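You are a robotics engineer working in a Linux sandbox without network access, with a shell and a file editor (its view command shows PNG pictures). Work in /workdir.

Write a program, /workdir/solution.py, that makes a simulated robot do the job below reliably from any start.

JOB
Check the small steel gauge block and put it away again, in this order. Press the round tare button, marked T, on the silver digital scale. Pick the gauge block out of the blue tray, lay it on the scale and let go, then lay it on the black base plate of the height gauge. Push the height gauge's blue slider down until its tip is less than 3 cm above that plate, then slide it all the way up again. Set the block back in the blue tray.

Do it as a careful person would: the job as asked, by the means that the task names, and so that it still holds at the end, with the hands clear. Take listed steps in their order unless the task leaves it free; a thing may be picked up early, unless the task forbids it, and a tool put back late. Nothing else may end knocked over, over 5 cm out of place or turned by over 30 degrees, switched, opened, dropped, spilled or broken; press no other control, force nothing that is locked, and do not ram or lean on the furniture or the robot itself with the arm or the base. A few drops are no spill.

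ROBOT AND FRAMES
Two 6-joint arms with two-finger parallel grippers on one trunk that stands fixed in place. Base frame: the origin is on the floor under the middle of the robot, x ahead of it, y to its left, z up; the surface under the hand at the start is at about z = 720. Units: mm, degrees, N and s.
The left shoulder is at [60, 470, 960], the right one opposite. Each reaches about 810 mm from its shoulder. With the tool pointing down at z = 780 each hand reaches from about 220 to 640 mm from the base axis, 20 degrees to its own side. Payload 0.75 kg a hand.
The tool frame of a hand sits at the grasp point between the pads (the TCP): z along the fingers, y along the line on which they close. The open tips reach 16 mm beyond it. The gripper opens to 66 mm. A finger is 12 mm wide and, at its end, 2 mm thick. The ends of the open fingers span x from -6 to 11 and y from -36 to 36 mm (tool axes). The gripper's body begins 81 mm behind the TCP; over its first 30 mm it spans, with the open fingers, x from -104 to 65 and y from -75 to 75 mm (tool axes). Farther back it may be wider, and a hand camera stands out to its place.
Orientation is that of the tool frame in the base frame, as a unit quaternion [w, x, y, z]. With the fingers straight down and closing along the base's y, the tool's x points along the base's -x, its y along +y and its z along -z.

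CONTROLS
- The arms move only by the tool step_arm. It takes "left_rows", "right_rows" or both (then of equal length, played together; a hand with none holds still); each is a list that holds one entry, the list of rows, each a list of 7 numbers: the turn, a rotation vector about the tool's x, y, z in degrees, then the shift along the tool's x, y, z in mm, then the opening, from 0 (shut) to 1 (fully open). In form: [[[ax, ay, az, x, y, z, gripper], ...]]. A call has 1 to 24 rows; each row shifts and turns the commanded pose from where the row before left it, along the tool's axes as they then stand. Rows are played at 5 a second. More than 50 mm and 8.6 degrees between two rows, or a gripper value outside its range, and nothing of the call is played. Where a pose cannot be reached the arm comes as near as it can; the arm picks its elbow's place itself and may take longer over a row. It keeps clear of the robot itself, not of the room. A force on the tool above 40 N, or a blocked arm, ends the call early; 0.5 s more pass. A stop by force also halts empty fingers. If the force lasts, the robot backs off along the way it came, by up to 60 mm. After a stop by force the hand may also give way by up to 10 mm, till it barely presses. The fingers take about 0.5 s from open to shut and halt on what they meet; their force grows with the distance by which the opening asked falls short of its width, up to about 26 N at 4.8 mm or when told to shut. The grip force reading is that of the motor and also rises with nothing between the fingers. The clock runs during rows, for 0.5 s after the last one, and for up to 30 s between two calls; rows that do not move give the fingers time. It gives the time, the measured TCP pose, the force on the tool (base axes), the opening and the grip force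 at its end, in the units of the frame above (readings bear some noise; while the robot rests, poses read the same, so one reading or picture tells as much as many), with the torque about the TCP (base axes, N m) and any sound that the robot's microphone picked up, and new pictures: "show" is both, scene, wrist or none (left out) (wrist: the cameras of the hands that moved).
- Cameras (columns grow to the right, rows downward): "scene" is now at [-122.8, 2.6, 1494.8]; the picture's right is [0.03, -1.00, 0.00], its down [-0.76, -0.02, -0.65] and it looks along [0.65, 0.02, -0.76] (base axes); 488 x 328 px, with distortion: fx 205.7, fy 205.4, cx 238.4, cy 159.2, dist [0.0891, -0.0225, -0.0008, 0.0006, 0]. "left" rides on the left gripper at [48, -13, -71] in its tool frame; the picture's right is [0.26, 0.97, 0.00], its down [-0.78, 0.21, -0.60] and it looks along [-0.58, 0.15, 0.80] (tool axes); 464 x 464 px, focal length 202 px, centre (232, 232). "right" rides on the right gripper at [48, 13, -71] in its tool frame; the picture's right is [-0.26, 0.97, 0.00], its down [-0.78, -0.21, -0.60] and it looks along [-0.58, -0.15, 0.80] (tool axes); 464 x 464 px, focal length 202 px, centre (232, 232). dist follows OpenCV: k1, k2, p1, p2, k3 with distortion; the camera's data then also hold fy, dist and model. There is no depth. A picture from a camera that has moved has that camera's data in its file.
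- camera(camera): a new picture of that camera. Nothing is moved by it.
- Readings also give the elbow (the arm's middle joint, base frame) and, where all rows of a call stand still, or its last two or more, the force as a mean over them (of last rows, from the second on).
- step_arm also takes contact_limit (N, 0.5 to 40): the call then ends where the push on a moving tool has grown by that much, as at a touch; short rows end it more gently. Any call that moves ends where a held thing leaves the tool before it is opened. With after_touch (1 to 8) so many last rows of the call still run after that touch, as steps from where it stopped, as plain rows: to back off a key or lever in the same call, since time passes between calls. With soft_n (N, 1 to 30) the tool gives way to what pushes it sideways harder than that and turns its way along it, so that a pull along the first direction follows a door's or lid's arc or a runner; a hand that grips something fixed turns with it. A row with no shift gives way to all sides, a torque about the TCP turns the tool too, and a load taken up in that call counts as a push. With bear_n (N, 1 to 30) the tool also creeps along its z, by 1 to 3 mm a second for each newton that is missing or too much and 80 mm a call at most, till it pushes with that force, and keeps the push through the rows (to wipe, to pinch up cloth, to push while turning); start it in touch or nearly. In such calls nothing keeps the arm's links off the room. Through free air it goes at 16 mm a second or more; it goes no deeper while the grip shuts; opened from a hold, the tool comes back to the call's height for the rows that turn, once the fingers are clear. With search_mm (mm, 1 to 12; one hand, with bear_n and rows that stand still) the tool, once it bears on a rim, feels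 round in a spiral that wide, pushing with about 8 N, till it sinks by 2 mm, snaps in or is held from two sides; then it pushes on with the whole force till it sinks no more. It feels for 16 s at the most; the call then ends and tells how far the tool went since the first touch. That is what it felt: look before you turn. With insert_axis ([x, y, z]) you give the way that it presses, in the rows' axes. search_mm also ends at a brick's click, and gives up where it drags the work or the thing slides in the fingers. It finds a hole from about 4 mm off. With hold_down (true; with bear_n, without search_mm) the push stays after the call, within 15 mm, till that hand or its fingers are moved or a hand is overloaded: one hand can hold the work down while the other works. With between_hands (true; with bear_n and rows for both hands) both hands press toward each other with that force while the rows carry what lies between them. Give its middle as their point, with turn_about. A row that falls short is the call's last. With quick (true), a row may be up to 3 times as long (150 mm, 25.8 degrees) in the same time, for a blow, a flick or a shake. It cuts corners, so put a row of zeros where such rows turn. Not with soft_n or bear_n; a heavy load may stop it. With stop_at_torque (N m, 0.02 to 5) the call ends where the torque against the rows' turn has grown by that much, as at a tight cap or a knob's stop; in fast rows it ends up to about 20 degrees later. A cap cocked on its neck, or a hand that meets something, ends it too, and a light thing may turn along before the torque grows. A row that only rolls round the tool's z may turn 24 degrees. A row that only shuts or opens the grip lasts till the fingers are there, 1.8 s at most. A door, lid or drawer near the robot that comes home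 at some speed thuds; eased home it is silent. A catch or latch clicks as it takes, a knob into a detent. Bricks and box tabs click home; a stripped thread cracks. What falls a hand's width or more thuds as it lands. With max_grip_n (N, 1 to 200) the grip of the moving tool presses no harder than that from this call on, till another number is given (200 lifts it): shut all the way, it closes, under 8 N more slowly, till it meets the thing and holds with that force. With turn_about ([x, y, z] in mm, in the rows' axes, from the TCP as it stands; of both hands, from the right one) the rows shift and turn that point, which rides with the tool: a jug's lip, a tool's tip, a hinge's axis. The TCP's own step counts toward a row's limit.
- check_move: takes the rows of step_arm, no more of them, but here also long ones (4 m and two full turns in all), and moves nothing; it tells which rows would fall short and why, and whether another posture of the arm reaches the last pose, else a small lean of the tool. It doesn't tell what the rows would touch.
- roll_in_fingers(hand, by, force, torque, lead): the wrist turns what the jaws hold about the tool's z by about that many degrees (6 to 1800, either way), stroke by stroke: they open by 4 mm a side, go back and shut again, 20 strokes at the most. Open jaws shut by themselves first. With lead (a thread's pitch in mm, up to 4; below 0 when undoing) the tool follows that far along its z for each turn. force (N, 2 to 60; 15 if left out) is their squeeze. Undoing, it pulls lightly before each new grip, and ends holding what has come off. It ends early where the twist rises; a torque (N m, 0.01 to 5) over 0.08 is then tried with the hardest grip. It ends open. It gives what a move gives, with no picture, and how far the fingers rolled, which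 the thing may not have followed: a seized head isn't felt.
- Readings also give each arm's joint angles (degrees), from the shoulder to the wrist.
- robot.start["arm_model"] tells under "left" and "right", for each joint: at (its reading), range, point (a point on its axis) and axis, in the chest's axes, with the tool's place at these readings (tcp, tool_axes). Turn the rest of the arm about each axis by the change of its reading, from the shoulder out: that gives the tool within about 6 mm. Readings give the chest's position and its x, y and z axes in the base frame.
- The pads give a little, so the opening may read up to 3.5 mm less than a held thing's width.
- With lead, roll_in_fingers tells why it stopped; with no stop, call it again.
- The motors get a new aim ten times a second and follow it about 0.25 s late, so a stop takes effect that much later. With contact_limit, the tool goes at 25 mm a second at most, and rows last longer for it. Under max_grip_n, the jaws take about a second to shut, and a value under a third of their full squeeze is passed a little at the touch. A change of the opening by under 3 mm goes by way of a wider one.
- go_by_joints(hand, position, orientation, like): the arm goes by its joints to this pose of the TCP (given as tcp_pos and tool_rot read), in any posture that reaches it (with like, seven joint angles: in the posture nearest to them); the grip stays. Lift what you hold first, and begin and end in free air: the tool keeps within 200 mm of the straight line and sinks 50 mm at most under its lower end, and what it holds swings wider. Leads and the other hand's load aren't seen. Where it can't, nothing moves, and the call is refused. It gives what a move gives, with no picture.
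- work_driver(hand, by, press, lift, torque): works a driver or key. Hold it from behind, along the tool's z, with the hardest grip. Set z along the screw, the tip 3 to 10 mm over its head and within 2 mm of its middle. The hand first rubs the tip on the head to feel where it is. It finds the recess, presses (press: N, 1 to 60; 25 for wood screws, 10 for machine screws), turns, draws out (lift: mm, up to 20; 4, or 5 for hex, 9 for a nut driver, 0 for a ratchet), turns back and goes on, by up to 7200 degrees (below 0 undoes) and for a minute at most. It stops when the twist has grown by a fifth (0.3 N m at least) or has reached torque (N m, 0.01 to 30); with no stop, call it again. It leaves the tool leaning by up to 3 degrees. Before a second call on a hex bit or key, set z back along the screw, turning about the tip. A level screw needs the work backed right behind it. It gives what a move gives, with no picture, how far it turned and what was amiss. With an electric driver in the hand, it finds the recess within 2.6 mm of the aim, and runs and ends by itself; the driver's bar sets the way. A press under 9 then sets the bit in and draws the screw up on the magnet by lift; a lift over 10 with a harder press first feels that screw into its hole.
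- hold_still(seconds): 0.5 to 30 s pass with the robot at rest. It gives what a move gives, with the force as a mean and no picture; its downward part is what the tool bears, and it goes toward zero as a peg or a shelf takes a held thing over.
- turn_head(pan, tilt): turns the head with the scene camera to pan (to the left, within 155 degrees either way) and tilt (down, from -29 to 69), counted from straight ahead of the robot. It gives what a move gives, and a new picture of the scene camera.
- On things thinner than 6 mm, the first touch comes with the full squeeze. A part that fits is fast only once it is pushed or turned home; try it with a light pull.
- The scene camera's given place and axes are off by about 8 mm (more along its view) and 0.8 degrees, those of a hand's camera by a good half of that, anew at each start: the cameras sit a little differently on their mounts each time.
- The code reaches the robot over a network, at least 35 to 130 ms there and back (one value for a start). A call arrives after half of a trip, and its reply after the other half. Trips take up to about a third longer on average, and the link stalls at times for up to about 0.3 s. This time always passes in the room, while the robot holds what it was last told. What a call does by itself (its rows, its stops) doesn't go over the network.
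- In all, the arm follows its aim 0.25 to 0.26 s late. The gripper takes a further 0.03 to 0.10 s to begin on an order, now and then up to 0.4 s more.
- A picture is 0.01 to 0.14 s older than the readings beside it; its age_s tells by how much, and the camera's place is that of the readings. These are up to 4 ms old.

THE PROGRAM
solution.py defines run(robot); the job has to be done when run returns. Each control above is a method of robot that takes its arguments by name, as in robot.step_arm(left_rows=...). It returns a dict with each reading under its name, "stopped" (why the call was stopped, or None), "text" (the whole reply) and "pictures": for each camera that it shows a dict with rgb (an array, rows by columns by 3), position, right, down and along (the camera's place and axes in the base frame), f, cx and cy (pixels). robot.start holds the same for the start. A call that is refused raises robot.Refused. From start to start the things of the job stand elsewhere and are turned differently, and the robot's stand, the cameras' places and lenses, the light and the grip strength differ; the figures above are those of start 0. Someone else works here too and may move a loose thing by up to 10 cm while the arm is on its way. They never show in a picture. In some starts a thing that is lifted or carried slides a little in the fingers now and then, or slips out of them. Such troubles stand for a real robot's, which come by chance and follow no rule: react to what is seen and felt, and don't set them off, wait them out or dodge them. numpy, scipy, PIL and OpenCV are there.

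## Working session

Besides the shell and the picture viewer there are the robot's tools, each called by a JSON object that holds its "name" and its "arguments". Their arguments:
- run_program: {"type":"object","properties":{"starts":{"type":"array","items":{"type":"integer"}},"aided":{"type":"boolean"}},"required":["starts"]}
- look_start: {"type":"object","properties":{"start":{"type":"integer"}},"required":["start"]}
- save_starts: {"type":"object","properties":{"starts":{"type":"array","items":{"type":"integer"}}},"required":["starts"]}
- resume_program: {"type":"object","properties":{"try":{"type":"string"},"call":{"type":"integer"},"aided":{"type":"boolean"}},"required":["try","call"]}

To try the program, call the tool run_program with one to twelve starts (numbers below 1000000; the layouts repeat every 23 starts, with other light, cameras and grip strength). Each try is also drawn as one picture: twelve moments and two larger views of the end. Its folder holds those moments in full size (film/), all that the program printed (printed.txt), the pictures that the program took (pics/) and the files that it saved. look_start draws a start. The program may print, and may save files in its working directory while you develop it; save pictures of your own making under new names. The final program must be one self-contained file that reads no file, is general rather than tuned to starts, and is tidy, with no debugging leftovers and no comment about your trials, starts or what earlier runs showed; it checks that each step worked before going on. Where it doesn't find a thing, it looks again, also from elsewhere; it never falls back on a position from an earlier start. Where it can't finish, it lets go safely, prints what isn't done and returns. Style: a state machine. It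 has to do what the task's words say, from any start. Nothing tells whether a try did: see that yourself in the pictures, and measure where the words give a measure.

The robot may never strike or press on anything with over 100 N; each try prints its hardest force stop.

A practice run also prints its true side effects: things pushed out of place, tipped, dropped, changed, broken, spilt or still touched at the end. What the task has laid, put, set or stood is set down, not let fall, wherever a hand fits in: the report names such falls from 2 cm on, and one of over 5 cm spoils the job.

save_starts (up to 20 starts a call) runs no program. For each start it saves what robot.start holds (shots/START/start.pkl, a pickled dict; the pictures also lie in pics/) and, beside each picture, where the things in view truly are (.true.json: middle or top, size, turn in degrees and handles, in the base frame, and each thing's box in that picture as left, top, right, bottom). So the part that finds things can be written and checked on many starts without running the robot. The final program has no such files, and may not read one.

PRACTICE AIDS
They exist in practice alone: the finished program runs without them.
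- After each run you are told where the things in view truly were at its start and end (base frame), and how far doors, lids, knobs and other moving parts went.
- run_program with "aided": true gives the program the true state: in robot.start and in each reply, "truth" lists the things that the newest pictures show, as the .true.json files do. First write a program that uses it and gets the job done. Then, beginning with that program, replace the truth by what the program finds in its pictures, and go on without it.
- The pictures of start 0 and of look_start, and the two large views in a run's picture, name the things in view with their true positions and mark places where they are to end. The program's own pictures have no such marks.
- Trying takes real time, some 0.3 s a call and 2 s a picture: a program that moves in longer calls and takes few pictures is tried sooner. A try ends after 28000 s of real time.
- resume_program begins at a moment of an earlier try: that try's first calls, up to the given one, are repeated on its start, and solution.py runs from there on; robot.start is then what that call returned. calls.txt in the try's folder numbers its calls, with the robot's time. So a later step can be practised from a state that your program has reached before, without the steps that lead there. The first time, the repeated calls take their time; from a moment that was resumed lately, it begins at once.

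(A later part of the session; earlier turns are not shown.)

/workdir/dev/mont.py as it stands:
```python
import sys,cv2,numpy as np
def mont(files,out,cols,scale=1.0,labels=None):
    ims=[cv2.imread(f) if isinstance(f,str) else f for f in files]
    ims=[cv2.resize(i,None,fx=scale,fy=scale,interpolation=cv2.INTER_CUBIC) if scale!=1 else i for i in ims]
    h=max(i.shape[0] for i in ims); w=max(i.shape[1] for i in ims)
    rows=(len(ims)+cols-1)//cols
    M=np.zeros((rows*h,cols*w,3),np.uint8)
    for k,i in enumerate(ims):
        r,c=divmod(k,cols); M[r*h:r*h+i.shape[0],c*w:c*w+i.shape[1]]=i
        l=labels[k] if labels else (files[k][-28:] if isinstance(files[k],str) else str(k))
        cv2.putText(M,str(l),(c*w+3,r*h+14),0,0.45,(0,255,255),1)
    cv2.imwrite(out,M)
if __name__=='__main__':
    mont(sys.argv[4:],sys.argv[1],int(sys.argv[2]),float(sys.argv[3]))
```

{"name": "run_program", "arguments": {"starts": [3,9,2,6,15,19]}}

```text
start 3: the program ran to its end; ended at 644 s after 317 calls; force stops 0; side effects: parts tray was pushed out of place; picture: runs/033_start3/film.png
truly, at the start (base frame, mm): digital scale tare button middle [384.0, -40.0, 739.0], slid to -0.0 (shut 0.0, open 2.0); gauge block middle [350.0, 195.0, 728.0], turned -90.0 degrees; digital scale pan top [488.0, 15.0, 738.0], turned -90.0 degrees; height gauge plate top [518.0, 295.0, 760.0], turned -90.0 degrees; gauge slider middle [605.0, 292.0, 908.0], slid to 1.5 (shut 0.0, open 90.0); parts tray top [350.0, 195.0, 724.0], turned 0.0 degrees; digital scale middle [470.0, 15.0, 729.0], turned -90.0 degrees; parts tray middle [350.0, 195.0, 737.0], turned 0.0 degrees
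truly, at the end (base frame, mm): digital scale tare button middle [384.0, -40.0, 739.0], slid to -0.0 (shut 0.0, open 2.0); gauge block middle [485.0, 17.0, 742.0], turned 43.0 degrees; digital scale pan top [488.0, 15.0, 738.0], turned -90.0 degrees; height gauge plate top [518.0, 295.0, 760.0], turned -90.0 degrees; gauge slider middle [605.0, 292.0, 908.0], slid to 1.5 (shut 0.0, open 90.0); parts tray top [329.0, 247.0, 724.0], turned 27.0 degrees
truly, parts that move: digital scale tare button slides from 0 (shut) to 2 (open) mm: -0 at the start, -0 to -0 on the way, -0 at the end; gauge slider slides from 0 (shut) to 90 (open) mm: 1.5 at the start, 1.5 to 1.5 on the way, 1.5 at the end
Could not lay the block down: left leaning.
Could not drag the block to where it can be picked up: the block was not where it had been.
Could not pick up the block: the block was not where it had been.
Could not lay the block down: left leaning.
The job is done.

start 9: the program ran to its end; ended at 1515 s after 489 calls; force stops 0; side effects: none; picture: runs/033_start9/film.png
truly, at the start (base frame, mm): digital scale tare button middle [384.0, -149.0, 739.0], slid to -0.0 (shut 0.0, open 2.0); gauge block middle [350.0, 86.0, 728.0], turned -90.0 degrees; digital scale pan top [488.0, -94.0, 738.0], turned -90.0 degrees; height gauge plate top [518.0, 186.0, 760.0], turned -90.0 degrees; gauge slider middle [605.0, 183.0, 908.0], slid to 1.5 (shut 0.0, open 90.0); parts tray top [350.0, 86.0, 724.0], turned 0.0 degrees; parts tray middle [350.0, 86.0, 737.0], turned 0.0 degrees; digital scale middle [470.0, -94.0, 729.0], turned -90.0 degrees; height gauge middle [545.0, 186.0, 858.0], turned -90.0 degrees
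truly, at the end (base frame, mm): digital scale tare button middle [384.0, -149.0, 739.0], slid to -0.0 (shut 0.0, open 2.0); gauge block middle [407.0, 5.0, 734.0], turned 174.0 degrees; digital scale pan top [488.0, -94.0, 738.0], turned -90.0 degrees; height gauge plate top [518.0, 186.0, 760.0], turned -90.0 degrees; gauge slider middle [605.0, 183.0, 908.0], slid to 1.5 (shut 0.0, open 90.0); parts tray top [350.0, 89.0, 724.0], turned 0.0 degrees
truly, parts that move: digital scale tare button slides from 0 (shut) to 2 (open) mm: -0 at the start, -0 to -0 on the way, -0 at the end; gauge slider slides from 0 (shut) to 90 (open) mm: 1.5 at the start, 1.5 to 1.5 on the way, 1.5 at the end
Could not lay the block down: left leaning.
Could not drag the block to where it can be picked up: the fingertip did not come down on the block.
Could not drag the block to where it can be picked up: the fingertip did not come down on the block.
Could not drag the block to where it can be picked up: the fingertip did not come down on the block.
Could not drag the block to where it can be picked up: the fingertip did not come down on the block.
Could not lay the block down: left leaning.
Could not pick up the block: the block did not show.
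Could not pick up the block: the block did not show.
Could not pick up the block: the block did not show.
Could not pick up the block: the block did not show.
Could not pick up the block: the block did not show.
Could not pick up the block: the block did not show.
Could not drag the block to where it can be picked up: no hand can get at the block.
Could not pick up the block: the block did not show.
Could not drag the block to where it can be picked up: no hand can get at the block.
Not done: scale; clear.

start 2: the program ran to its end; ended at 445 s after 248 calls; force stops 0; side effects: none; picture: runs/033_start2/film.png
truly, at the start (base frame, mm): digital scale tare button middle [450.0, -35.0, 739.0], slid to -0.0 (shut 0.0, open 2.0); gauge block middle [416.0, 200.0, 728.0], turned -90.0 degrees; digital scale pan top [554.0, 20.0, 738.0], turned -90.0 degrees; height gauge plate top [584.0, 300.0, 760.0], turned -90.0 degrees; gauge slider middle [671.0, 297.0, 908.0], slid to 1.5 (shut 0.0, open 90.0); parts tray top [416.0, 200.0, 724.0], turned 0.0 degrees; digital scale middle [536.0, 20.0, 729.0], turned -90.0 degrees; parts tray middle [416.0, 200.0, 737.0], turned 0.0 degrees
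truly, at the end (base frame, mm): digital scale tare button middle [450.0, -35.0, 739.0], slid to -0.0 (shut 0.0, open 2.0); gauge block middle [509.0, 43.0, 742.0], turned -131.0 degrees; digital scale pan top [554.0, 19.0, 738.0], turned -90.0 degrees; height gauge plate top [584.0, 300.0, 760.0], turned -90.0 degrees; gauge slider middle [671.0, 297.0, 908.0], slid to 1.5 (shut 0.0, open 90.0); parts tray top [412.0, 215.0, 724.0], turned 7.0 degrees
truly, parts that move: digital scale tare button slides from 0 (shut) to 2 (open) mm: -0 at the start, -0 to -0 on the way, -0 at the end; gauge slider slides from 0 (shut) to 90 (open) mm: 1.5 at the start, 1.5 to 1.5 on the way, 1.5 at the end
Could not lay the block down: left leaning.
Could not drag the block to where it can be picked up: the block has moved.
Could not lay the block down: left leaning.
Could not drag the block to where it can be picked up: the block has moved.
The job is done.

start 6: the program ran to its end; ended at 302 s after 174 calls; force stops 0; side effects: none; picture: runs/033_start6/film.png
truly, at the start (base frame, mm): digital scale tare button middle [434.0, 86.0, 739.0], slid to -0.0 (shut 0.0, open 2.0); gauge block middle [400.0, 321.0, 728.0], turned -90.0 degrees; digital scale pan top [538.0, 141.0, 738.0], turned -90.0 degrees; height gauge plate top [568.0, 421.0, 760.0], turned -90.0 degrees; gauge slider middle [655.0, 418.0, 908.0], slid to 1.5 (shut 0.0, open 90.0); parts tray top [400.0, 321.0, 724.0], turned 0.0 degrees; parts tray middle [400.0, 321.0, 737.0], turned 0.0 degrees; height gauge middle [595.0, 421.0, 858.0], turned -90.0 degrees
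truly, at the end (base frame, mm): digital scale tare button middle [433.0, 86.0, 739.0], slid to -0.0 (shut 0.0, open 2.0); gauge block middle [536.0, 140.0, 742.0], turned 51.0 degrees; digital scale pan top [537.0, 141.0, 738.0], turned -90.0 degrees; height gauge plate top [568.0, 421.0, 760.0], turned -90.0 degrees; gauge slider middle [655.0, 418.0, 908.0], slid to 1.5 (shut 0.0, open 90.0); parts tray top [400.0, 321.0, 724.0], turned 0.0 degrees; parts tray middle [400.0, 321.0, 737.0], turned 0.0 degrees
truly, parts that move: digital scale tare button slides from 0 (shut) to 2 (open) mm: -0 at the start, -0 to -0 on the way, -0 at the end; gauge slider slides from 0 (shut) to 90 (open) mm: 1.5 at the start, 1.5 to 1.5 on the way, 1.5 at the end
Could not lay the block down: left leaning.
Could not lay the block down: left leaning.
Could not pick up the block: the block has moved.
The job is done.

start 15: the program ran to its end; ended at 494 s after 270 calls; force stops 0; side effects: none; picture: runs/033_start15/film.png
truly, at the start (base frame, mm): digital scale tare button middle [384.0, -34.0, 739.0], slid to -0.0 (shut 0.0, open 2.0); gauge block middle [350.0, 201.0, 728.0], turned -90.0 degrees; digital scale pan top [488.0, 21.0, 738.0], turned -90.0 degrees; height gauge plate top [518.0, 301.0, 760.0], turned -90.0 degrees; gauge slider middle [605.0, 298.0, 908.0], slid to 1.5 (shut 0.0, open 90.0); parts tray top [350.0, 201.0, 724.0], turned 0.0 degrees; digital scale middle [470.0, 21.0, 729.0], turned -90.0 degrees; parts tray middle [350.0, 201.0, 737.0], turned 0.0 degrees
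truly, at the end (base frame, mm): digital scale tare button middle [384.0, -34.0, 739.0], slid to -0.0 (shut 0.0, open 2.0); gauge block middle [465.0, 42.0, 742.0], turned 37.0 degrees; digital scale pan top [488.0, 21.0, 738.0], turned -90.0 degrees; height gauge plate top [518.0, 301.0, 760.0], turned -90.0 degrees; gauge slider middle [605.0, 298.0, 908.0], slid to 1.5 (shut 0.0, open 90.0); parts tray top [340.0, 234.0, 724.0], turned 12.0 degrees
truly, parts that move: digital scale tare button slides from 0 (shut) to 2 (open) mm: -0 at the start, -0 to -0 on the way, -0 at the end; gauge slider slides from 0 (shut) to 90 (open) mm: 1.5 at the start, 1.5 to 1.5 on the way, 1.5 at the end
Could not lay the block down: left leaning.
Could not drag the block to where it can be picked up: the block was not where it had been.
Could not pick up the block: the block has moved.
Could not lay the block down: left leaning.
Could not drag the block to where it can be picked up: the block has moved.
The job is done.

start 19: the program ran to its end; ended at 384 s after 220 calls; force stops 0; side effects: none; picture: runs/033_start19/film.png
truly, at the start (base frame, mm): digital scale tare button middle [384.0, 35.0, 739.0], slid to -0.0 (shut 0.0, open 2.0); gauge block middle [350.0, 270.0, 728.0], turned -90.0 degrees; digital scale pan top [488.0, 90.0, 738.0], turned -90.0 degrees; height gauge plate top [518.0, 370.0, 760.0], turned -90.0 degrees; gauge slider middle [605.0, 367.0, 908.0], slid to 1.5 (shut 0.0, open 90.0); parts tray top [350.0, 270.0, 724.0], turned 0.0 degrees
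truly, at the end (base frame, mm): digital scale tare button middle [384.0, 35.0, 739.0], slid to -0.0 (shut 0.0, open 2.0); gauge block middle [489.0, 88.0, 742.0], turned -133.0 degrees; digital scale pan top [488.0, 90.0, 738.0], turned -90.0 degrees; height gauge plate top [518.0, 370.0, 760.0], turned -90.0 degrees; gauge slider middle [605.0, 367.0, 908.0], slid to 1.5 (shut 0.0, open 90.0); parts tray top [350.0, 270.0, 724.0], turned 0.0 degrees; parts tray middle [350.0, 270.0, 737.0], turned 0.0 degrees; height gauge middle [545.0, 370.0, 858.0], turned -90.0 degrees
truly, parts that move: digital scale tare button slides from 0 (shut) to 2 (open) mm: -0 at the start, -0 to -0 on the way, -0 at the end; gauge slider slides from 0 (shut) to 90 (open) mm: 1.5 at the start, 1.5 to 1.5 on the way, 1.5 at the end
Could not lay the block down: left leaning.
Could not drag the block to where it can be picked up: the fingertip did not come down on the block.
Could not lay the block down: left leaning.
Could not drag the block to where it can be picked up: the block has moved.
The job is done.
```

```bash
cd /workdir; python dev/sum.py 033 | cut -c1-900; for s in 3 15 2; do echo == $s; grep -v "^   #" runs/033_start$s/trace.txt | egrep "LEAN|sv OK tray|plan_pull|sink|==|!!|[sf]b OK|carry" | cut -c1-130 | head -120 | egrep -v "== (recover|check|find)" | awk 'NR>8' | head -70; done
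```

```text
033_start2 444s |find |pick |seek s-1n |pick |seek |drag s-15 20fb.43 |pick |drag 24fb.41 !!the block has moved!! |pick s-0n |lay s+0 |check |pick s+0n |lay s-0 |check |pick s-0n |pick |seek |drag s-18 53fb.39 |pick |drag 55fb.38 !!the block has moved!! |pick s-0n |lay s-1 |check |clear
033_start3 644s |find 03ov.43 |pick |seek s-2n |pick |seek 13sbX 16sbL2.24 |drag s-14 23fb.42 |pick |drag 26fb.43 s-15 |pick |drag 30fb.4 31fb.39 s-16 33fb.39 |pick |drag 36fb.41 s-16 |pick |drag 40fb.36 41fbX !!the block was not where it had been!! |pick |seek s+0n |lay s-1 |check |pick 55fbX !!the block was not where it had been!! |pick |seek 57sbX 60sb.17 62sbX 64sbX 66sbL2.24 s-0n |lay s+2 |check |pick s-1n |pick |seek s-1n |lay s+6 |check |clear
033_start6 302s |find |pick |seek s+0n |pick |seek s-2n |lay s+0 |check |pick s-1n |lay 27tr.4 s+2 |check |pick s-2n |pick |seek !!the block has moved!! |pick s-3n |lay s+1 |check |clear
033_start9 1515s |find |pick |seek s+1n |pick |seek |drag 15fb.41 s+13 !!the fingertip did not come down on the block!! |pick |drag 19fb.41 s+14 !!the fingertip did not come down on the block!! |pick |drag 21fb.41 22fb.43 s+9 !!the fingertip did not come down on the block!! |pick |drag s+10 !!the fingertip did not come down on the block!! |pick |drag s+0 |pick s-1n |lay s-1 |check |pick s-1n |lay s-2 |check |pick s+0n |pick |seek 54sb.26 56sbX 59sb.19 61sbX 63sb.14 65sbX 67sbX 69sbX 71sb.17 73sbX 75sbX 77sbX !!the block did not show!! !!the block did not show!! |pick |seek 79sbX 82sbL2.18 84sbX 86sbX 88sbX 90sbL2.22 92sbX 94sbX 96sb.18 97svX 98sbX 100sbX !!the block did not show!! !!the block did not show!! |pick |seek 102sbX 105sbX 107sbX 109sbX 111sbL1.18 113sbX 115sbX 117sbX 119sbL1.23 120svX 121sbX !!the block did not show!! !!the block did not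 show!! |pick |seek 123sbX 126sb.2 128sb
033_start15 494s |find |pick |seek s+0n |pick |seek 13sb.28 |drag 17fb.36 s-16 20fb.41 |pick |drag 22fb.42 23fb.43 s-12 25fbX !!the block was not where it had been!! |pick |seek 27sb.29 s+0n |lay s-0 |check |pick !!the block has moved!! |pick s-0n |lay s+0 |check |pick s-1n |pick |seek |drag s-15 64fb.37 |pick |drag 66fb.38 !!the block has moved!! |pick s-1n |lay s+1 |check |clear
033_start19 384s |find |pick |seek s-1n |pick |seek |drag s+12 !!the fingertip did not come down on the block!! |pick |drag |pick |drag s+1 |pick s-2n |lay s-1 |check |pick s-1n |lay 37tr.4 s-1 |check |pick s-2n |pick |seek |drag 53fb.4 !!the block has moved!! |pick s-0n |lay s-0 |check |clear
== 3
  09fb OK 0 0.7 0.75 [351.0, 200.9, 724.0] 1.89 0.0 lv [0.5, -1.6, 1.4] tray 0.4s
  sink None miss [-0.7, -0.2, -1.9]
  LEAN [-48.2, 89.8, 18.0] 6.57
== pick 1 call 38
== seek_block 1 call 38
  16sb OK 2 0.24 0.42 [422.0, 115.7, 720.0] 170.13 0.0 lv [3.0, -0.6, -2.1] None 3.6s
  18sb OK 4 0.34 0.61 [420.4, 123.1, 720.0] 272.18 0.0 lv [-0.4, -2.2, 5.2] None 2.7s
  carry 4.75 left 8 0 44.0
== drag 1 call 47
  plan_pull left (np.float64(-80.0), 3, 0) [-0.6, 15.0, 0.0] 2.1s
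  20fb OK 4 0.52 0.5 [417.6, 116.9, 720.0] 269.02 0.0 lv [2.5, -2.2, 2.1] None 5.9s
  21fb OK 4 0.65 0.52 [419.4, 117.1, 720.0] 270.64 0.0 lv [2.4, -2.1, 0.9] None 0.3s
  sink 5.3 miss [1.0, -1.4, -14.1]
  22sv OK tray 0.61 0.24 [347.0, 210.6, 720.0] 4.93 0.0 lv [2.2, -2.4, -0.2]  0.6s
  23fb OK 4 0.42 0.65 [416.6, 143.2, 720.0] 271.17 0.0 lv [2.1, -2.4, 0.2] None 5.8s
== pick 1 call 73
  carry 4.29 left 20 2 44.0
== drag 1 call 73
  plan_pull left (np.float64(20.0), 3, 0) [-0.3, 15.0, 0.0] 2.0s
  24sv OK tray 0.69 0.54 [345.8, 210.8, 720.0] 5.32 0.0 lv [1.8, -2.1, 1.4]  0.7s
  25fb OK 4 0.48 0.69 [415.5, 141.6, 720.0] 268.64 0.0 lv [1.8, -2.0, 1.4] None 6.0s
  26fb OK 4 0.43 0.67 [414.9, 141.5, 720.0] 265.05 0.0 lv [1.7, -2.0, 0.9] None 6.5s
  sink 7.3 miss [1.5, -1.2, -14.8]
  27sv OK tray 0.69 0.55 [340.8, 225.1, 720.0] 12.4 0.0 lv [1.9, -2.0, 1.5]  0.6s
  28fb OK 4 0.46 0.67 [415.3, 164.0, 720.0] 267.85 0.0 lv [1.9, -2.0, 1.5] None 5.9s
== pick 1 call 100
  carry 6.2 left 25 2 34.0
== drag 1 call 100
  plan_pull left (np.float64(-20.0), 8, 0) [0.6, 15.0, 0.0] 1.9s
  29sv OK tray 0.63 0.29 [340.3, 223.9, 720.0] 12.41 0.0 lv [1.5, -1.9, -0.3]  0.6s
  30fb OK 4 0.4 0.62 [414.0, 163.1, 720.0] 264.53 0.0 lv [1.5, -1.8, 0.0] None 6.3s
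  31fb OK 4 0.39 0.59 [414.1, 165.4, 720.0] 266.07 0.0 lv [1.5, -1.7, -0.1] None 6.5s
  sink 7.1 miss [2.6, -2.4, -16.3]
  32sv OK tray 0.63 0.29 [335.4, 235.0, 720.0] 18.35 0.0 lv [1.6, -2.0, -0.8]  0.6s
  33fb OK 4 0.39 0.63 [414.2, 182.3, 720.0] 264.18 0.0 lv [1.6, -1.9, -1.4] None 5.9s
== pick 1 call 130
  carry inf None None None None
== drag 1 call 130
  plan_pull left (np.float64(-20.0), 3, 0) [1.5, 14.9, 0.0] 1.9s
  34sv OK tray 0.53 0.38 [335.9, 234.7, 720.0] 18.18 0.0 lv [1.8, -1.9, -0.9]  0.7s
  35fb OK 4 0.45 0.65 [415.5, 180.7, 720.0] 262.46 0.0 lv [1.8, -1.9, -0.8] None 5.9s
  36fb OK 4 0.41 0.65 [415.3, 181.6, 720.0] 263.01 0.0 lv [1.8, -1.9, 0.3] None 6.1s
  sink 4.7 miss [0.3, -0.2, -15.5]
  37sv OK tray 0.65 0.28 [329.9, 245.8, 720.0] 24.15 0.0 lv [2.4, -1.4, -2.5]  0.7s
  38fb OK 4 0.45 0.66 [413.5, 199.9, 720.0] 264.17 0.0 lv [2.4, -1.4, -2.0] None 6.0s
== pick 1 call 158
  carry inf None None None None
== drag 1 call 158
  plan_pull left (np.float64(-60.0), 3, 0) [1.5, 14.9, 0.0] 1.9s
  39sv OK tray 0.62 0.27 [330.5, 246.2, 720.0] 23.92 0.0 lv [2.4, -1.4, -0.7]  0.5s
  40fb OK 4 0.36 0.62 [414.6, 200.3, 720.0] 264.45 0.0 lv [2.3, -1.4, -0.3] None 5.7s
!! the block was not where it had been
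== pick 1 call 163
== seek_block 1 call 163
  42sv OK tray 0.64 0.34 [332.7, 250.5, 720.0] 25.48 0.0 lv [-0.1, -1.4, 2.4]  0.6s
  43sb OK 0 0.37 0.44 [421.2, 206.7, 720.0] 91.46 0.0 lv [-0.1, -1.4, 2.4] None 8.3s
  carry 7.28 left 30 0 34.0
  44sv OK tray 0.7 0.59 [329.0, 249.9, 720.0] 24.06 0.0 lv [1.0, -3.3, 5.1]  0.7s
  45fb OK 0 0.57 0.69 [415.1, 202.9, 720.0] 91.68 0.0 lv [0.9, -3.3, 5.8] None 0.2s
  46fb OK 0 0.72 0.7 [414.4, 200.9, 720.0] 92.35 0.0 lv [0.9, -3.5, 4.3] None 0.4s
  47fb OK 0 0.59 0.7 [414.5, 202.2, 720.0] 91.61 0.0 lv [0.9, -3.6, 3.3] None 0.4s
  sink None miss [-0.6, 0.3, 0.4]
== lay 1 call 180
  sink 7.1 miss [1.3, -1.3, -1.2]
  51fb OK 0 0.6 0.75 [487.0, 19.7, 738.0] -49.36 0.0 lv [0.7, -1.0, 0.7] scale 0.2s
== pick 2 call 199
  carry 0.98 left 14 0 44.0
  53fb OK 0 0.53 0.75 [483.6, 18.9, 738.0] -51.05 0.0 lv [1.8, -1.6, 0.7] scale 0.2s
  54fb OK 0 0.6 0.7 [486.6, 19.3, 738.0] -47.63 0.0 lv [1.7, -1.6, 1.8] scale 0.4s
!! the block was not where it had been
== 15
  09fb OK 0 0.73 0.75 [350.7, 202.9, 724.0] 8.99 0.0 lv [2.4, -3.3, 1.4] tray 0.3s
  sink None miss [-0.3, 0.1, 0.3]
  LEAN [-62.4, 90.7, 18.0] 19.65
== pick 1 call 32
== seek_block 1 call 32
  13sb OK 0 0.28 0.6 [407.8, 122.8, 720.0] 106.85 0.0 lv [1.7, -2.1, -0.6] None 8.3s
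  15sb OK 4 0.4 0.62 [398.1, 130.8, 720.0] 279.74 0.0 lv [3.1, 0.4, 6.3] None 2.7s
  carry 4.77 left 8 0 44.0
== drag 1 call 38
  plan_pull left (np.float64(-80.0), 3, 0) [-2.5, 14.8, 0.0] 2.1s
  17fb OK 4 0.36 0.66 [406.7, 119.7, 720.0] 273.61 0.0 lv [1.6, -1.9, 1.6] None 5.9s
  18fb OK 4 0.56 0.59 [404.4, 121.6, 720.0] 277.87 0.0 lv [1.6, -1.9, 0.1] None 0.3s
  sink 4.5 miss [0.6, -0.6, -15.6]
  19sv OK tray 0.63 0.26 [335.5, 209.5, 720.0] 13.09 0.0 lv [1.4, -1.7, 0.6]  0.7s
  20fb OK 4 0.41 0.61 [396.4, 147.5, 720.0] 279.24 0.0 lv [1.4, -1.6, 1.3] None 6.2s
== pick 1 call 66
  carry 3.17 left 20 2 44.0
== drag 1 call 66
  plan_pull left (np.float64(-80.0), 14, 0) [-2.4, 14.8, 0.0] 2.0s
  21sv OK tray 0.64 0.29 [341.1, 210.9, 720.0] 13.3 0.0 lv [1.8, -2.4, -0.1]  0.6s
  22fb OK 4 0.42 0.65 [404.8, 137.0, 720.0] 279.6 0.0 lv [1.7, -2.3, 0.7] None 5.8s
  23fb OK 4 0.43 0.59 [399.0, 149.7, 720.0] 277.95 0.0 lv [1.7, -2.3, 2.8] None 5.7s
  sink 7.5 miss [2.2, -1.3, -12.1]
  24sv OK tray 0.64 0.3 [336.6, 227.0, 720.0] 18.84 0.0 lv [1.9, -2.3, 0.1]  0.6s
!! the block was not where it had been
== pick 1 call 96
== seek_block 1 call 96
  26sv OK tray 0.66 0.36 [330.5, 225.7, 720.0] 18.92 0.0 lv [2.2, -1.2, -0.2]  0.8s
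  27sb OK 0 0.29 0.48 [395.1, 167.7, 720.0] 98.55 0.0 lv [2.2, -1.2, -0.2] None 8.1s
  28sv OK tray 0.67 0.38 [333.9, 243.2, 720.0] 18.46 0.0 lv [4.5, -0.9, 4.5]  0.8s
  29sb OK 0 0.34 0.52 [393.8, 182.9, 720.0] 97.89 0.0 lv [4.5, -0.9, 4.5] None 2.1s
  carry 4.13 left 25 0 44.0
  30sv OK tray 0.68 0.6 [326.3, 226.5, 720.0] 19.13 0.0 lv [1.5, -0.0, 5.3]  0.6s
  31fb OK 0 0.73 0.64 [389.6, 166.4, 720.0] 97.77 0.0 lv [1.5, -0.1, 5.6] None 0.2s
  32fb OK 0 0.73 0.67 [393.6, 166.9, 720.0] 97.99 0.0 lv [1.3, -0.2, 3.6] None 0.4s
  33fb OK 0 0.6 0.67 [393.5, 165.8, 720.0] 97.4 0.0 lv [1.2, -0.1, 2.7] None 0.5s
  sink None miss [-0.2, -0.9, 0.3]
== lay 1 call 115
  sink 5.2 miss [2.9, -0.9, -0.1]
  37fb OK 0 0.57 0.64 [495.3, 26.7, 738.0] -42.81 0.0 lv [3.0, -3.0, 1.5] scale 4.9s
== pick 2 call 134
  carry 0.85 left 14 0 44.0
  39fb OK 0 0.65 0.64 [491.2, 23.2, 738.0] -46.48 0.0 lv [2.6, -2.2, 0.6] scale 0.2s
  40sb OK 0 0.56 0.75 [553.9, -8.5, 738.0] 131.71 0.0 lv [2.6, -2.2, 0.6] scale 4.8s
  41fb OK 0 0.56 0.75 [553.9, -8.5, 738.0] 131.71 0.0 lv [2.6, -2.2, 0.6] scale 5.1s
!! the block has moved
== pick 2 call 141
  carry 4.97 left 36 2 44.0
  43fb OK 0 0.7 0.75 [556.8, -11.9, 738.0] 132.77 0.0 lv [2.2, -2.5, 0.6] scale 0.2s
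  44fb OK 0 0.6 0.58 [551.7, -16.9, 738.0] 132.25 0.0 lv [2.3, -2.4, 1.9] scale 0.5s
  45fb OK 0 0.57 0.72 [551.7, -14.5, 738.0] 132.19 0.0 lv [2.5, -2.3, 0.4] scale 0.5s
  sink None miss [0.1, 3.1, -0.1]
== lay 2 call 155
  46sv OK tray 0.63 0.43 [336.3, 242.5, 720.0] 19.04 0.0 lv [3.0, -1.1, 5.0]  0.6s
  sink 2.6 miss [1.3, 0.0, 0.3]
  48sv OK tray 0.67 0.44 [338.0, 246.4, 720.0] 19.35 0.0 lv [5.6, -0.4, 2.4]  0.7s
  49fb OK 0 0.71 0.75 [385.3, 261.7, 724.0] 199.63 0.0 lv [5.5, -0.4, 2.6] tray 0.2s
== pick 3 call 172
  carry 0.6 left 14 2 44.0
  50sv OK tray 0.67 0.38 [337.4, 233.4, 720.0] 19.86 0.0 lv [2.9, -0.7, 0.4]  0.6s
  51fb OK 0 0.69 0.58 [387.4, 249.7, 724.0] 199.88 0.0 lv [2.8, -0.6, 0.5] tray 0.2s
  52fb OK 0 0.72 0.75 [389.3, 246.1, 724.0] 199.91 0.0 lv [2.6, -0.5, 1.7] tray 0.4s
  53fb OK 0 0.71 0.75 [389.6, 246.5, 724.0] 199.99 0.0 lv [2.5, -0.4, 1.7] tray 0.3s
  sink None miss [1.1, -1.2, -0.9]
  LEAN [-66.8, 91.1, 18.0] 2.04
== pick 3 call 199
== seek_block 3 call 199
  57sb OK 0 0.33 0.67 [403.8, 121.3, 720.0] 99.03 0.0 lv [2.1, -1.9, 0.5] None 8.1s
  59sb OK 4 0.62 0.69 [413.6, 118.6, 720.0] 274.89 0.0 lv [1.6, -3.4, -0.6] None 2.1s
  carry inf None None None None
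== 2
  09fb OK 0 0.7 0.75 [416.1, 202.2, 724.0] -2.54 0.0 lv [-2.3, -0.2, 1.8] tray 0.4s
  sink None miss [-2.5, 2.1, -1.1]
  LEAN [-54.4, 88.3, 18.0] -5.5
== pick 1 call 39
== seek_block 1 call 39
  13sb OK 0 0.32 0.57 [487.7, 119.1, 720.0] 99.92 0.0 lv [-2.1, -0.2, 1.0] None 8.2s
  15sb OK 4 0.3 0.33 [483.0, 116.8, 720.0] 273.37 0.0 lv [-2.6, 0.5, 2.1] None 2.6s
  carry inf None None None None
== drag 1 call 44
  plan_pull left (np.float64(-80.0), 3, 0) [-0.9, 15.0, 0.0] 1.8s
  17fb OK 4 0.45 0.59 [485.4, 125.5, 720.0] 269.06 0.0 lv [-1.8, 0.2, 3.1] None 6.0s
  18fb OK 4 0.59 0.33 [485.6, 121.0, 720.0] 266.93 0.0 lv [-1.8, 0.3, 2.8] None 6.6s
  sink 5.4 miss [0.0, -0.9, -14.7]
  19sv OK tray 0.62 0.24 [418.4, 216.9, 720.0] 2.48 0.0 lv [-1.9, -0.0, 2.2]  0.6s
  20fb OK 4 0.43 0.63 [485.7, 145.5, 720.0] 267.4 0.0 lv [-1.9, 0.1, 1.6] None 5.9s
== pick 1 call 76
  carry 6.01 left 20 2 44.0
== drag 1 call 76
  plan_pull left (np.float64(0.0), 3, 0) [0.7, 15.0, 0.0] 1.8s
  21sv OK tray 0.68 0.36 [417.0, 217.2, 720.0] 2.35 0.0 lv [-1.1, -0.6, 3.0]  0.8s
  22fb OK 4 0.46 0.75 [483.0, 144.1, 720.0] 262.35 0.0 lv [-1.2, -0.6, 2.1] None 5.6s
  23sb OK 0 0.41 0.56 [484.3, 144.1, 720.0] 88.04 0.0 lv [-1.2, -0.6, 2.1] None 5.9s
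  24fb OK 0 0.41 0.56 [484.3, 144.1, 720.0] 88.04 0.0 lv [-1.2, -0.6, 2.1] None 6.3s
!! the block has moved
== pick 1 call 82
  carry 4.01 left 20 0 44.0
  25sv OK tray 0.61 0.65 [414.3, 217.3, 720.0] 2.37 0.0 lv [-0.9, 0.3, 3.0]  0.7s
  26fb OK 0 0.7 0.7 [484.5, 143.4, 720.0] 88.03 0.0 lv [-0.9, 0.3, 2.8] None 0.2s
  27fb OK 0 0.67 0.72 [485.1, 143.1, 720.0] 87.89 0.0 lv [-1.0, 0.2, 1.6] None 0.5s
  28fb OK 0 0.61 0.54 [485.8, 143.5, 720.0] 87.85 0.0 lv [-1.1, 0.2, 1.2] None 0.3s
  sink None miss [-2.3, 0.9, -0.3]
== lay 1 call 95
  sink 6.9 miss [2.8, -1.5, 0.4]
  32fb OK 0 0.52 0.43 [529.5, 42.2, 738.0] -44.82 0.0 lv [-2.4, 0.5, 3.8] scale 4.8s
== pick 2 call 114
  carry 0.97 left 20 0 44.0
  34fb OK 0 0.45 0.6 [530.1, 42.0, 738.0] -45.49 0.0 lv [-2.3, 0.5, 4.0] scale 4.9s
  35fb OK 0 0.65 0.64 [532.1, 44.4, 738.0] -44.49 0.0 lv [-2.4, 0.6, 3.8] scale 5.7s
  36fb OK 0 0.64 0.71 [532.1, 45.2, 738.0] -44.37 0.0 lv [-2.3, 0.6, 2.7] scale 0.5s
  sink None miss [-1.1, 2.4, 0.4]
== lay 2 call 127
  37sv OK tray 0.63 0.52 [412.5, 215.1, 720.0] 4.06 0.0 lv [-1.9, -0.5, 1.4]  0.7s
  sink 2.3 miss [-1.1, 0.4, -0.0]
  39sv OK tray 0.59 0.66 [414.2, 215.2, 720.0] 4.02 0.0 lv [-1.5, -0.5, 1.9]  0.7s
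  40fb OK 0 0.7 0.58 [416.2, 215.6, 724.0] 1.98 0.0 lv [-1.5, -0.4, 1.6] tray 0.2s
== pick 3 call 145
  carry 1.21 left 20 0 44.0
  41sv OK tray 0.59 0.66 [414.5, 214.9, 720.0] 4.15 0.0 lv [-1.9, -0.5, 2.0]  0.7s
  42fb OK 0 0.7 0.58 [416.5, 215.4, 724.0] 2.42 0.0 lv [-1.8, -0.4, 1.8] tray 0.2s
  43fb OK 0 0.75 0.75 [416.2, 217.4, 724.0] 2.39 0.0 lv [-1.9, -0.2, 2.2] tray 0.5s
  44fb OK 0 0.73 0.75 [415.8, 217.6, 724.0] 2.36 0.0 lv [-2.1, -0.1, 1.3] tray 0.5s
  sink None miss [-1.2, 1.1, -0.0]
  LEAN [-13.0, 91.7, 18.0] 32.75
== pick 3 call 170
== seek_block 3 call 170
  48sb OK 5 0.42 0.62 [522.1, 120.4, 720.0] 260.42 0.0 lv [-1.9, -0.1, 2.2] None 7.9s
  carry 6.85 left 20 0 50.46
== drag 3 call 174
  plan_pull left (np.float64(-40.0), 8, 0) [2.5, 14.8, 0.0] 1.6s
  50fb OK 5 0.57 0.62 [521.3, 120.9, 720.0] 260.52 0.0 lv [-1.7, 0.1, 2.6] None 0.2s
  51fb OK 5 0.55 0.53 [521.7, 121.6, 720.0] 260.79 0.0 lv [-1.8, 0.2, 1.8] None 0.3s
  sink 7.4 miss [2.2, -2.3, -18.5]
  53fb OK 5 0.39 0.75 [521.3, 147.6, 720.0] 259.87 0.0 lv [-1.8, -0.1, 3.0] None 6.0s
== pick 3 call 206
  carry 4.87 left 20 1 53.26
== drag 3 call 206
  plan_pull left (np.float64(-40.0), 3, 0) [2.6, 14.8, 0.0] 1.8s
  54sv OK tray 0.59 0.17 [415.5, 222.5, 720.0] 4.02 0.0 lv [-1.5, -0.1, 2.2]  0.7s
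  55fb OK 5 0.38 0.75 [520.8, 146.7, 720.0] 251.44 0.0 lv [-1.6, -0.1, 2.6] None 5.8s
  56sb OK 0 0.55 0.75 [522.5, 147.5, 720.0] 113.65 0.0 lv [-1.6, -0.1, 2.6] None 5.9s
```

```bash
cd /workdir; grep -n "" runs/033_start9/trace.txt | sed -n '52,112p' | cut -c1-150; python dev/mont.py /workdir/v/m.jpg 4 0.45 runs/033_start9/{15fb,19fb,22fb,54sb,56sb,59sb,61sb,63sb}.jpg
```

```text
52:   #35 l 76.4 3 [416.3, 2.7, 795.4] miss [-6.0, 4.4, -24.6] F [8.0, -8.5, -9.0] w 44.0 0.0 j 55.3
53:   #36 l 77.6 2 [421.7, -0.8, 817.8] miss [-0.6, 0.9, -2.2] F [3.0, -2.8, -8.3] w 44.0 0.1 j 53.4
54:== pick 1 call 36
55:== seek_block 1 call 36
56:   #37 l 80.2 8 [415.4, 9.8, 877.3] miss [1.5, -0.5, 7.8] F [-3.0, 5.7, -6.2] w 44.0 0.1 j 47.1
57:   #38 l 82.2 0 [415.3, 10.0, 877.4] miss  F [5.9, -7.1, 2.3] w 66.1 0.1 j 47.0
58:   #39 l 83.0 0 [415.3, 10.1, 877.3] miss  F [5.6, -6.8, 0.8] w 66.1 0.1 j 47.0
59:  12sv OK scale 0.63 0.53 [472.4, -91.3, 720.0] -0.59 0.0 lv [-1.7, -0.6, 0.8]  0.7s
60:  13sb OK 0 0.37 0.67 [432.3, 5.6, 720.0] 99.23 0.0 lv [-1.7, -0.6, 0.8] None 8.7s
61:  carry inf None None None None
62:== drag 1 call 39
63:  plan_pull left (np.float64(-20.0), 14, 0) [22.9, 22.4, 0.0] 2.9s
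64:   #40 l 97.5 6 [407.0, 14.1, 869.4] miss [-0.0, -0.7, -3.3] F [15.8, -23.1, -1.9] w 66.1 0.0 j 43.3
65:   #41 l 98.3 0 [406.7, 14.4, 868.9] miss  F [14.6, -22.0, -2.7] w 66.1 0.1 j 43.2
66:  14sv OK scale 0.68 0.86 [471.2, -93.2, 720.0] -0.31 0.0 lv [-2.0, 0.1, -0.1]  0.7s
67:  15fb OK 0 0.41 0.62 [433.4, 2.4, 720.0] 107.72 0.0 lv [-2.0, 0.0, 0.3] None 6.0s
68:   #42 l 106.4 3 [427.1, -1.0, 825.9] miss [-0.4, -5.6, 23.6] F [-13.5, 18.5, 2.1] w 66.1 0.1 j 50.6
69:   #43 l 107.4 1 [429.2, 1.8, 806.4] miss [1.7, -2.8, 4.1] F [-3.2, 4.0, 4.2] w 66.1 0.2 j 52.3
70:   #44 l 108.4 1 [427.8, 4.6, 800.6] miss [0.3, 0.0, -1.7] F [-8.5, 10.3, 2.1] w 66.1 0.0 j 52.8
71:   #45 l 109.1 0 [427.7, 4.8, 800.2] miss  F [-7.7, 11.1, 3.3] w 66.1 0.0 j 52.9
72:  16fb OK 0 0.45 0.62 [434.1, 3.6, 720.0] 108.53 0.0 lv [-2.0, -0.0, 0.5] None 6.4s
73:   #46 l 117.3 0 [427.7, 6.0, 798.8] miss  F [-12.0, 15.8, 2.7] w 0.0 25.8 j 53.0
74:   #47 l 118.3 1 [429.8, 5.6, 777.8] miss [-4.0, 1.9, -0.2] F [-13.8, 17.3, 3.0] w 0.0 25.8 j 55.4
75:   #48 l 119.3 1 [435.9, 2.5, 777.5] miss [2.1, -1.2, -0.5] F [-7.0, 7.9, 3.6] w 0.0 25.8 j 56.5
76:   #49 l 120.3 1 [435.7, 3.8, 776.6] miss [1.9, 0.1, -1.4] F [-11.8, 16.0, 2.3] w 0.0 25.1 j 56.5
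77:   #50 l 121.2 1 [436.6, 3.2, 761.0] miss [-1.8, 1.2, 2.4] F [-12.9, 17.9, 5.6] w 0.0 25.9 j 58.5
78:   #51 l 122.2 1 [439.4, 1.4, 759.9] miss [1.0, -0.6, 1.3] F [-15.8, 21.2, 6.2] w 0.0 26.0 j 58.9
79:   #52 l 123.2 1 [442.0, 1.0, 760.1] miss [3.6, -1.0, 6.2] F [-1.3, 3.4, 10.4] w 0.0 25.3 j 59.0
80:   #53 l 124.2 1 [442.5, 1.1, 759.7] miss [4.1, -0.9, 5.6] F [-4.6, 9.2, 13.5] w 0.0 25.0 j 59.0
81:  sink 11.8 miss [4.1, -0.9, 13.1]
82:   #54 l 125.2 1 [440.7, 2.9, 759.2] miss [-1.8, 1.8, -12.5] F [-3.9, 6.0, 3.4] w 0.0 25.7 j 59.0
83:   #55 l 126.1 1 [438.5, 4.4, 758.6] miss [-4.0, 3.3, -13.1] F [-3.7, 3.9, -1.9] w 0.0 25.2 j 59.0
84:   #56 l 127.1 1 [440.4, 3.7, 760.2] miss [-2.1, 2.6, -11.5] F [12.7, -14.4, -6.0] w 0.0 25.9 j 59.0
85:   #57 l 128.1 1 [442.2, 0.5, 769.1] miss [-0.3, -0.6, -2.6] F [16.7, -23.3, -7.2] w 0.0 25.7 j 58.1
86:   #58 l 129.3 2 [432.6, 4.7, 812.9] miss [1.1, 0.0, 0.3] F [15.4, -20.9, -6.0] w 0.0 26.2 j 51.4
87:!! the fingertip did not come down on the block
88:== recover 1 call 58
89:== pick 1 call 58
90:  carry inf None None None None
91:== drag 1 call 58
92:  plan_pull left (np.float64(-40.0), 20, 0) [50.9, 20.8, 0.0] 7.3s
93:   #59 l 138.1 3 [400.2, 29.8, 872.4] miss [-1.9, -0.7, 3.3] F [12.3, -18.3, -3.9] w 0.0 26.3 j 34.4
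94:   #60 l 140.2 0 [399.8, 30.2, 872.1] miss  F [2.6, -4.2, 0.0] w 65.6 0.2 j 34.3
95:   #61 l 141.0 0 [399.8, 30.2, 872.1] miss  F [3.2, -4.0, 1.6] w 65.6 0.1 j 34.3
96:  17sv OK scale 0.64 0.89 [470.6, -93.0, 720.0] -0.63 0.0 lv [-1.8, -0.2, 0.9]  0.6s
97:  18fb OK 0 0.49 0.59 [437.4, 3.5, 720.0] 106.72 0.0 lv [-1.8, -0.2, 1.0] None 5.6s
98:   #62 l 148.8 4 [426.9, 8.1, 823.1] miss [-0.7, -3.5, 21.8] F [-11.9, 13.8, 3.9] w 65.6 0.1 j 43.7
99:   #63 l 149.8 1 [429.5, 11.3, 800.6] miss [1.9, -0.3, -0.7] F [-11.7, 13.3, 4.1] w 65.6 0.1 j 46.3
100:   #64 l 150.6 0 [429.6, 11.2, 800.6] miss  F [-10.9, 13.3, 3.2] w 65.6 0.1 j 46.4
101:  19fb OK 0 0.41 0.65 [437.5, 2.1, 720.0] 105.33 0.0 lv [-1.7, -0.3, 1.2] None 6.3s
102:   #65 l 158.7 0 [430.5, 10.2, 801.1] miss  F [-5.0, 4.6, 3.7] w 0.1 25.7 j 46.6
103:   #66 l 159.7 1 [434.3, 6.4, 777.6] miss [-0.0, 1.6, -0.3] F [-11.4, 15.5, 4.9] w 0.1 25.2 j 50.4
104:   #67 l 160.7 1 [442.0, 0.2, 761.3] miss [2.5, -0.2, 2.2] F [-13.8, 20.2, 6.2] w 0.1 25.2 j 53.9
105:   #68 l 161.7 1 [441.8, -0.3, 761.2] miss [2.3, -0.7, 2.1] F [-8.6, 12.9, 7.7] w 0.1 24.9 j 53.9
106:   #69 l 162.9 1 [440.8, -0.2, 761.1] miss [1.3, -0.6, 2.0] F [-4.5, 8.9, 9.0] w 0.1 25.1 j 53.9
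107:   #70 l 163.8 1 [441.1, -0.4, 760.8] miss [1.6, -0.8, 5.7] F [4.3, -2.9, 12.3] w 0.1 25.3 j 53.9
108:  sink 5.7 miss [1.6, -0.8, 13.7]
109:   #71 l 164.8 1 [440.2, 0.3, 760.9] miss [-0.9, 0.7, -11.9] F [6.1, -4.7, 2.3] w 0.1 25.6 j 53.8
110:   #72 l 165.8 1 [437.8, 4.0, 759.2] miss [-3.3, 4.4, -13.6] F [14.7, -16.6, -3.8] w 0.1 25.2 j 53.8
111:   #73 l 166.9 1 [436.6, 2.4, 761.6] miss [-4.5, 2.8, -11.2] F [11.1, -14.6, -8.8] w 0.1 25.4 j 53.4
112:   #74 l 168.0 1 [439.0, -0.5, 772.3] miss [-2.1, -0.1, -0.5] F [9.0, -12.7, -8.1] w 0.1 25.6 j 52.5
```

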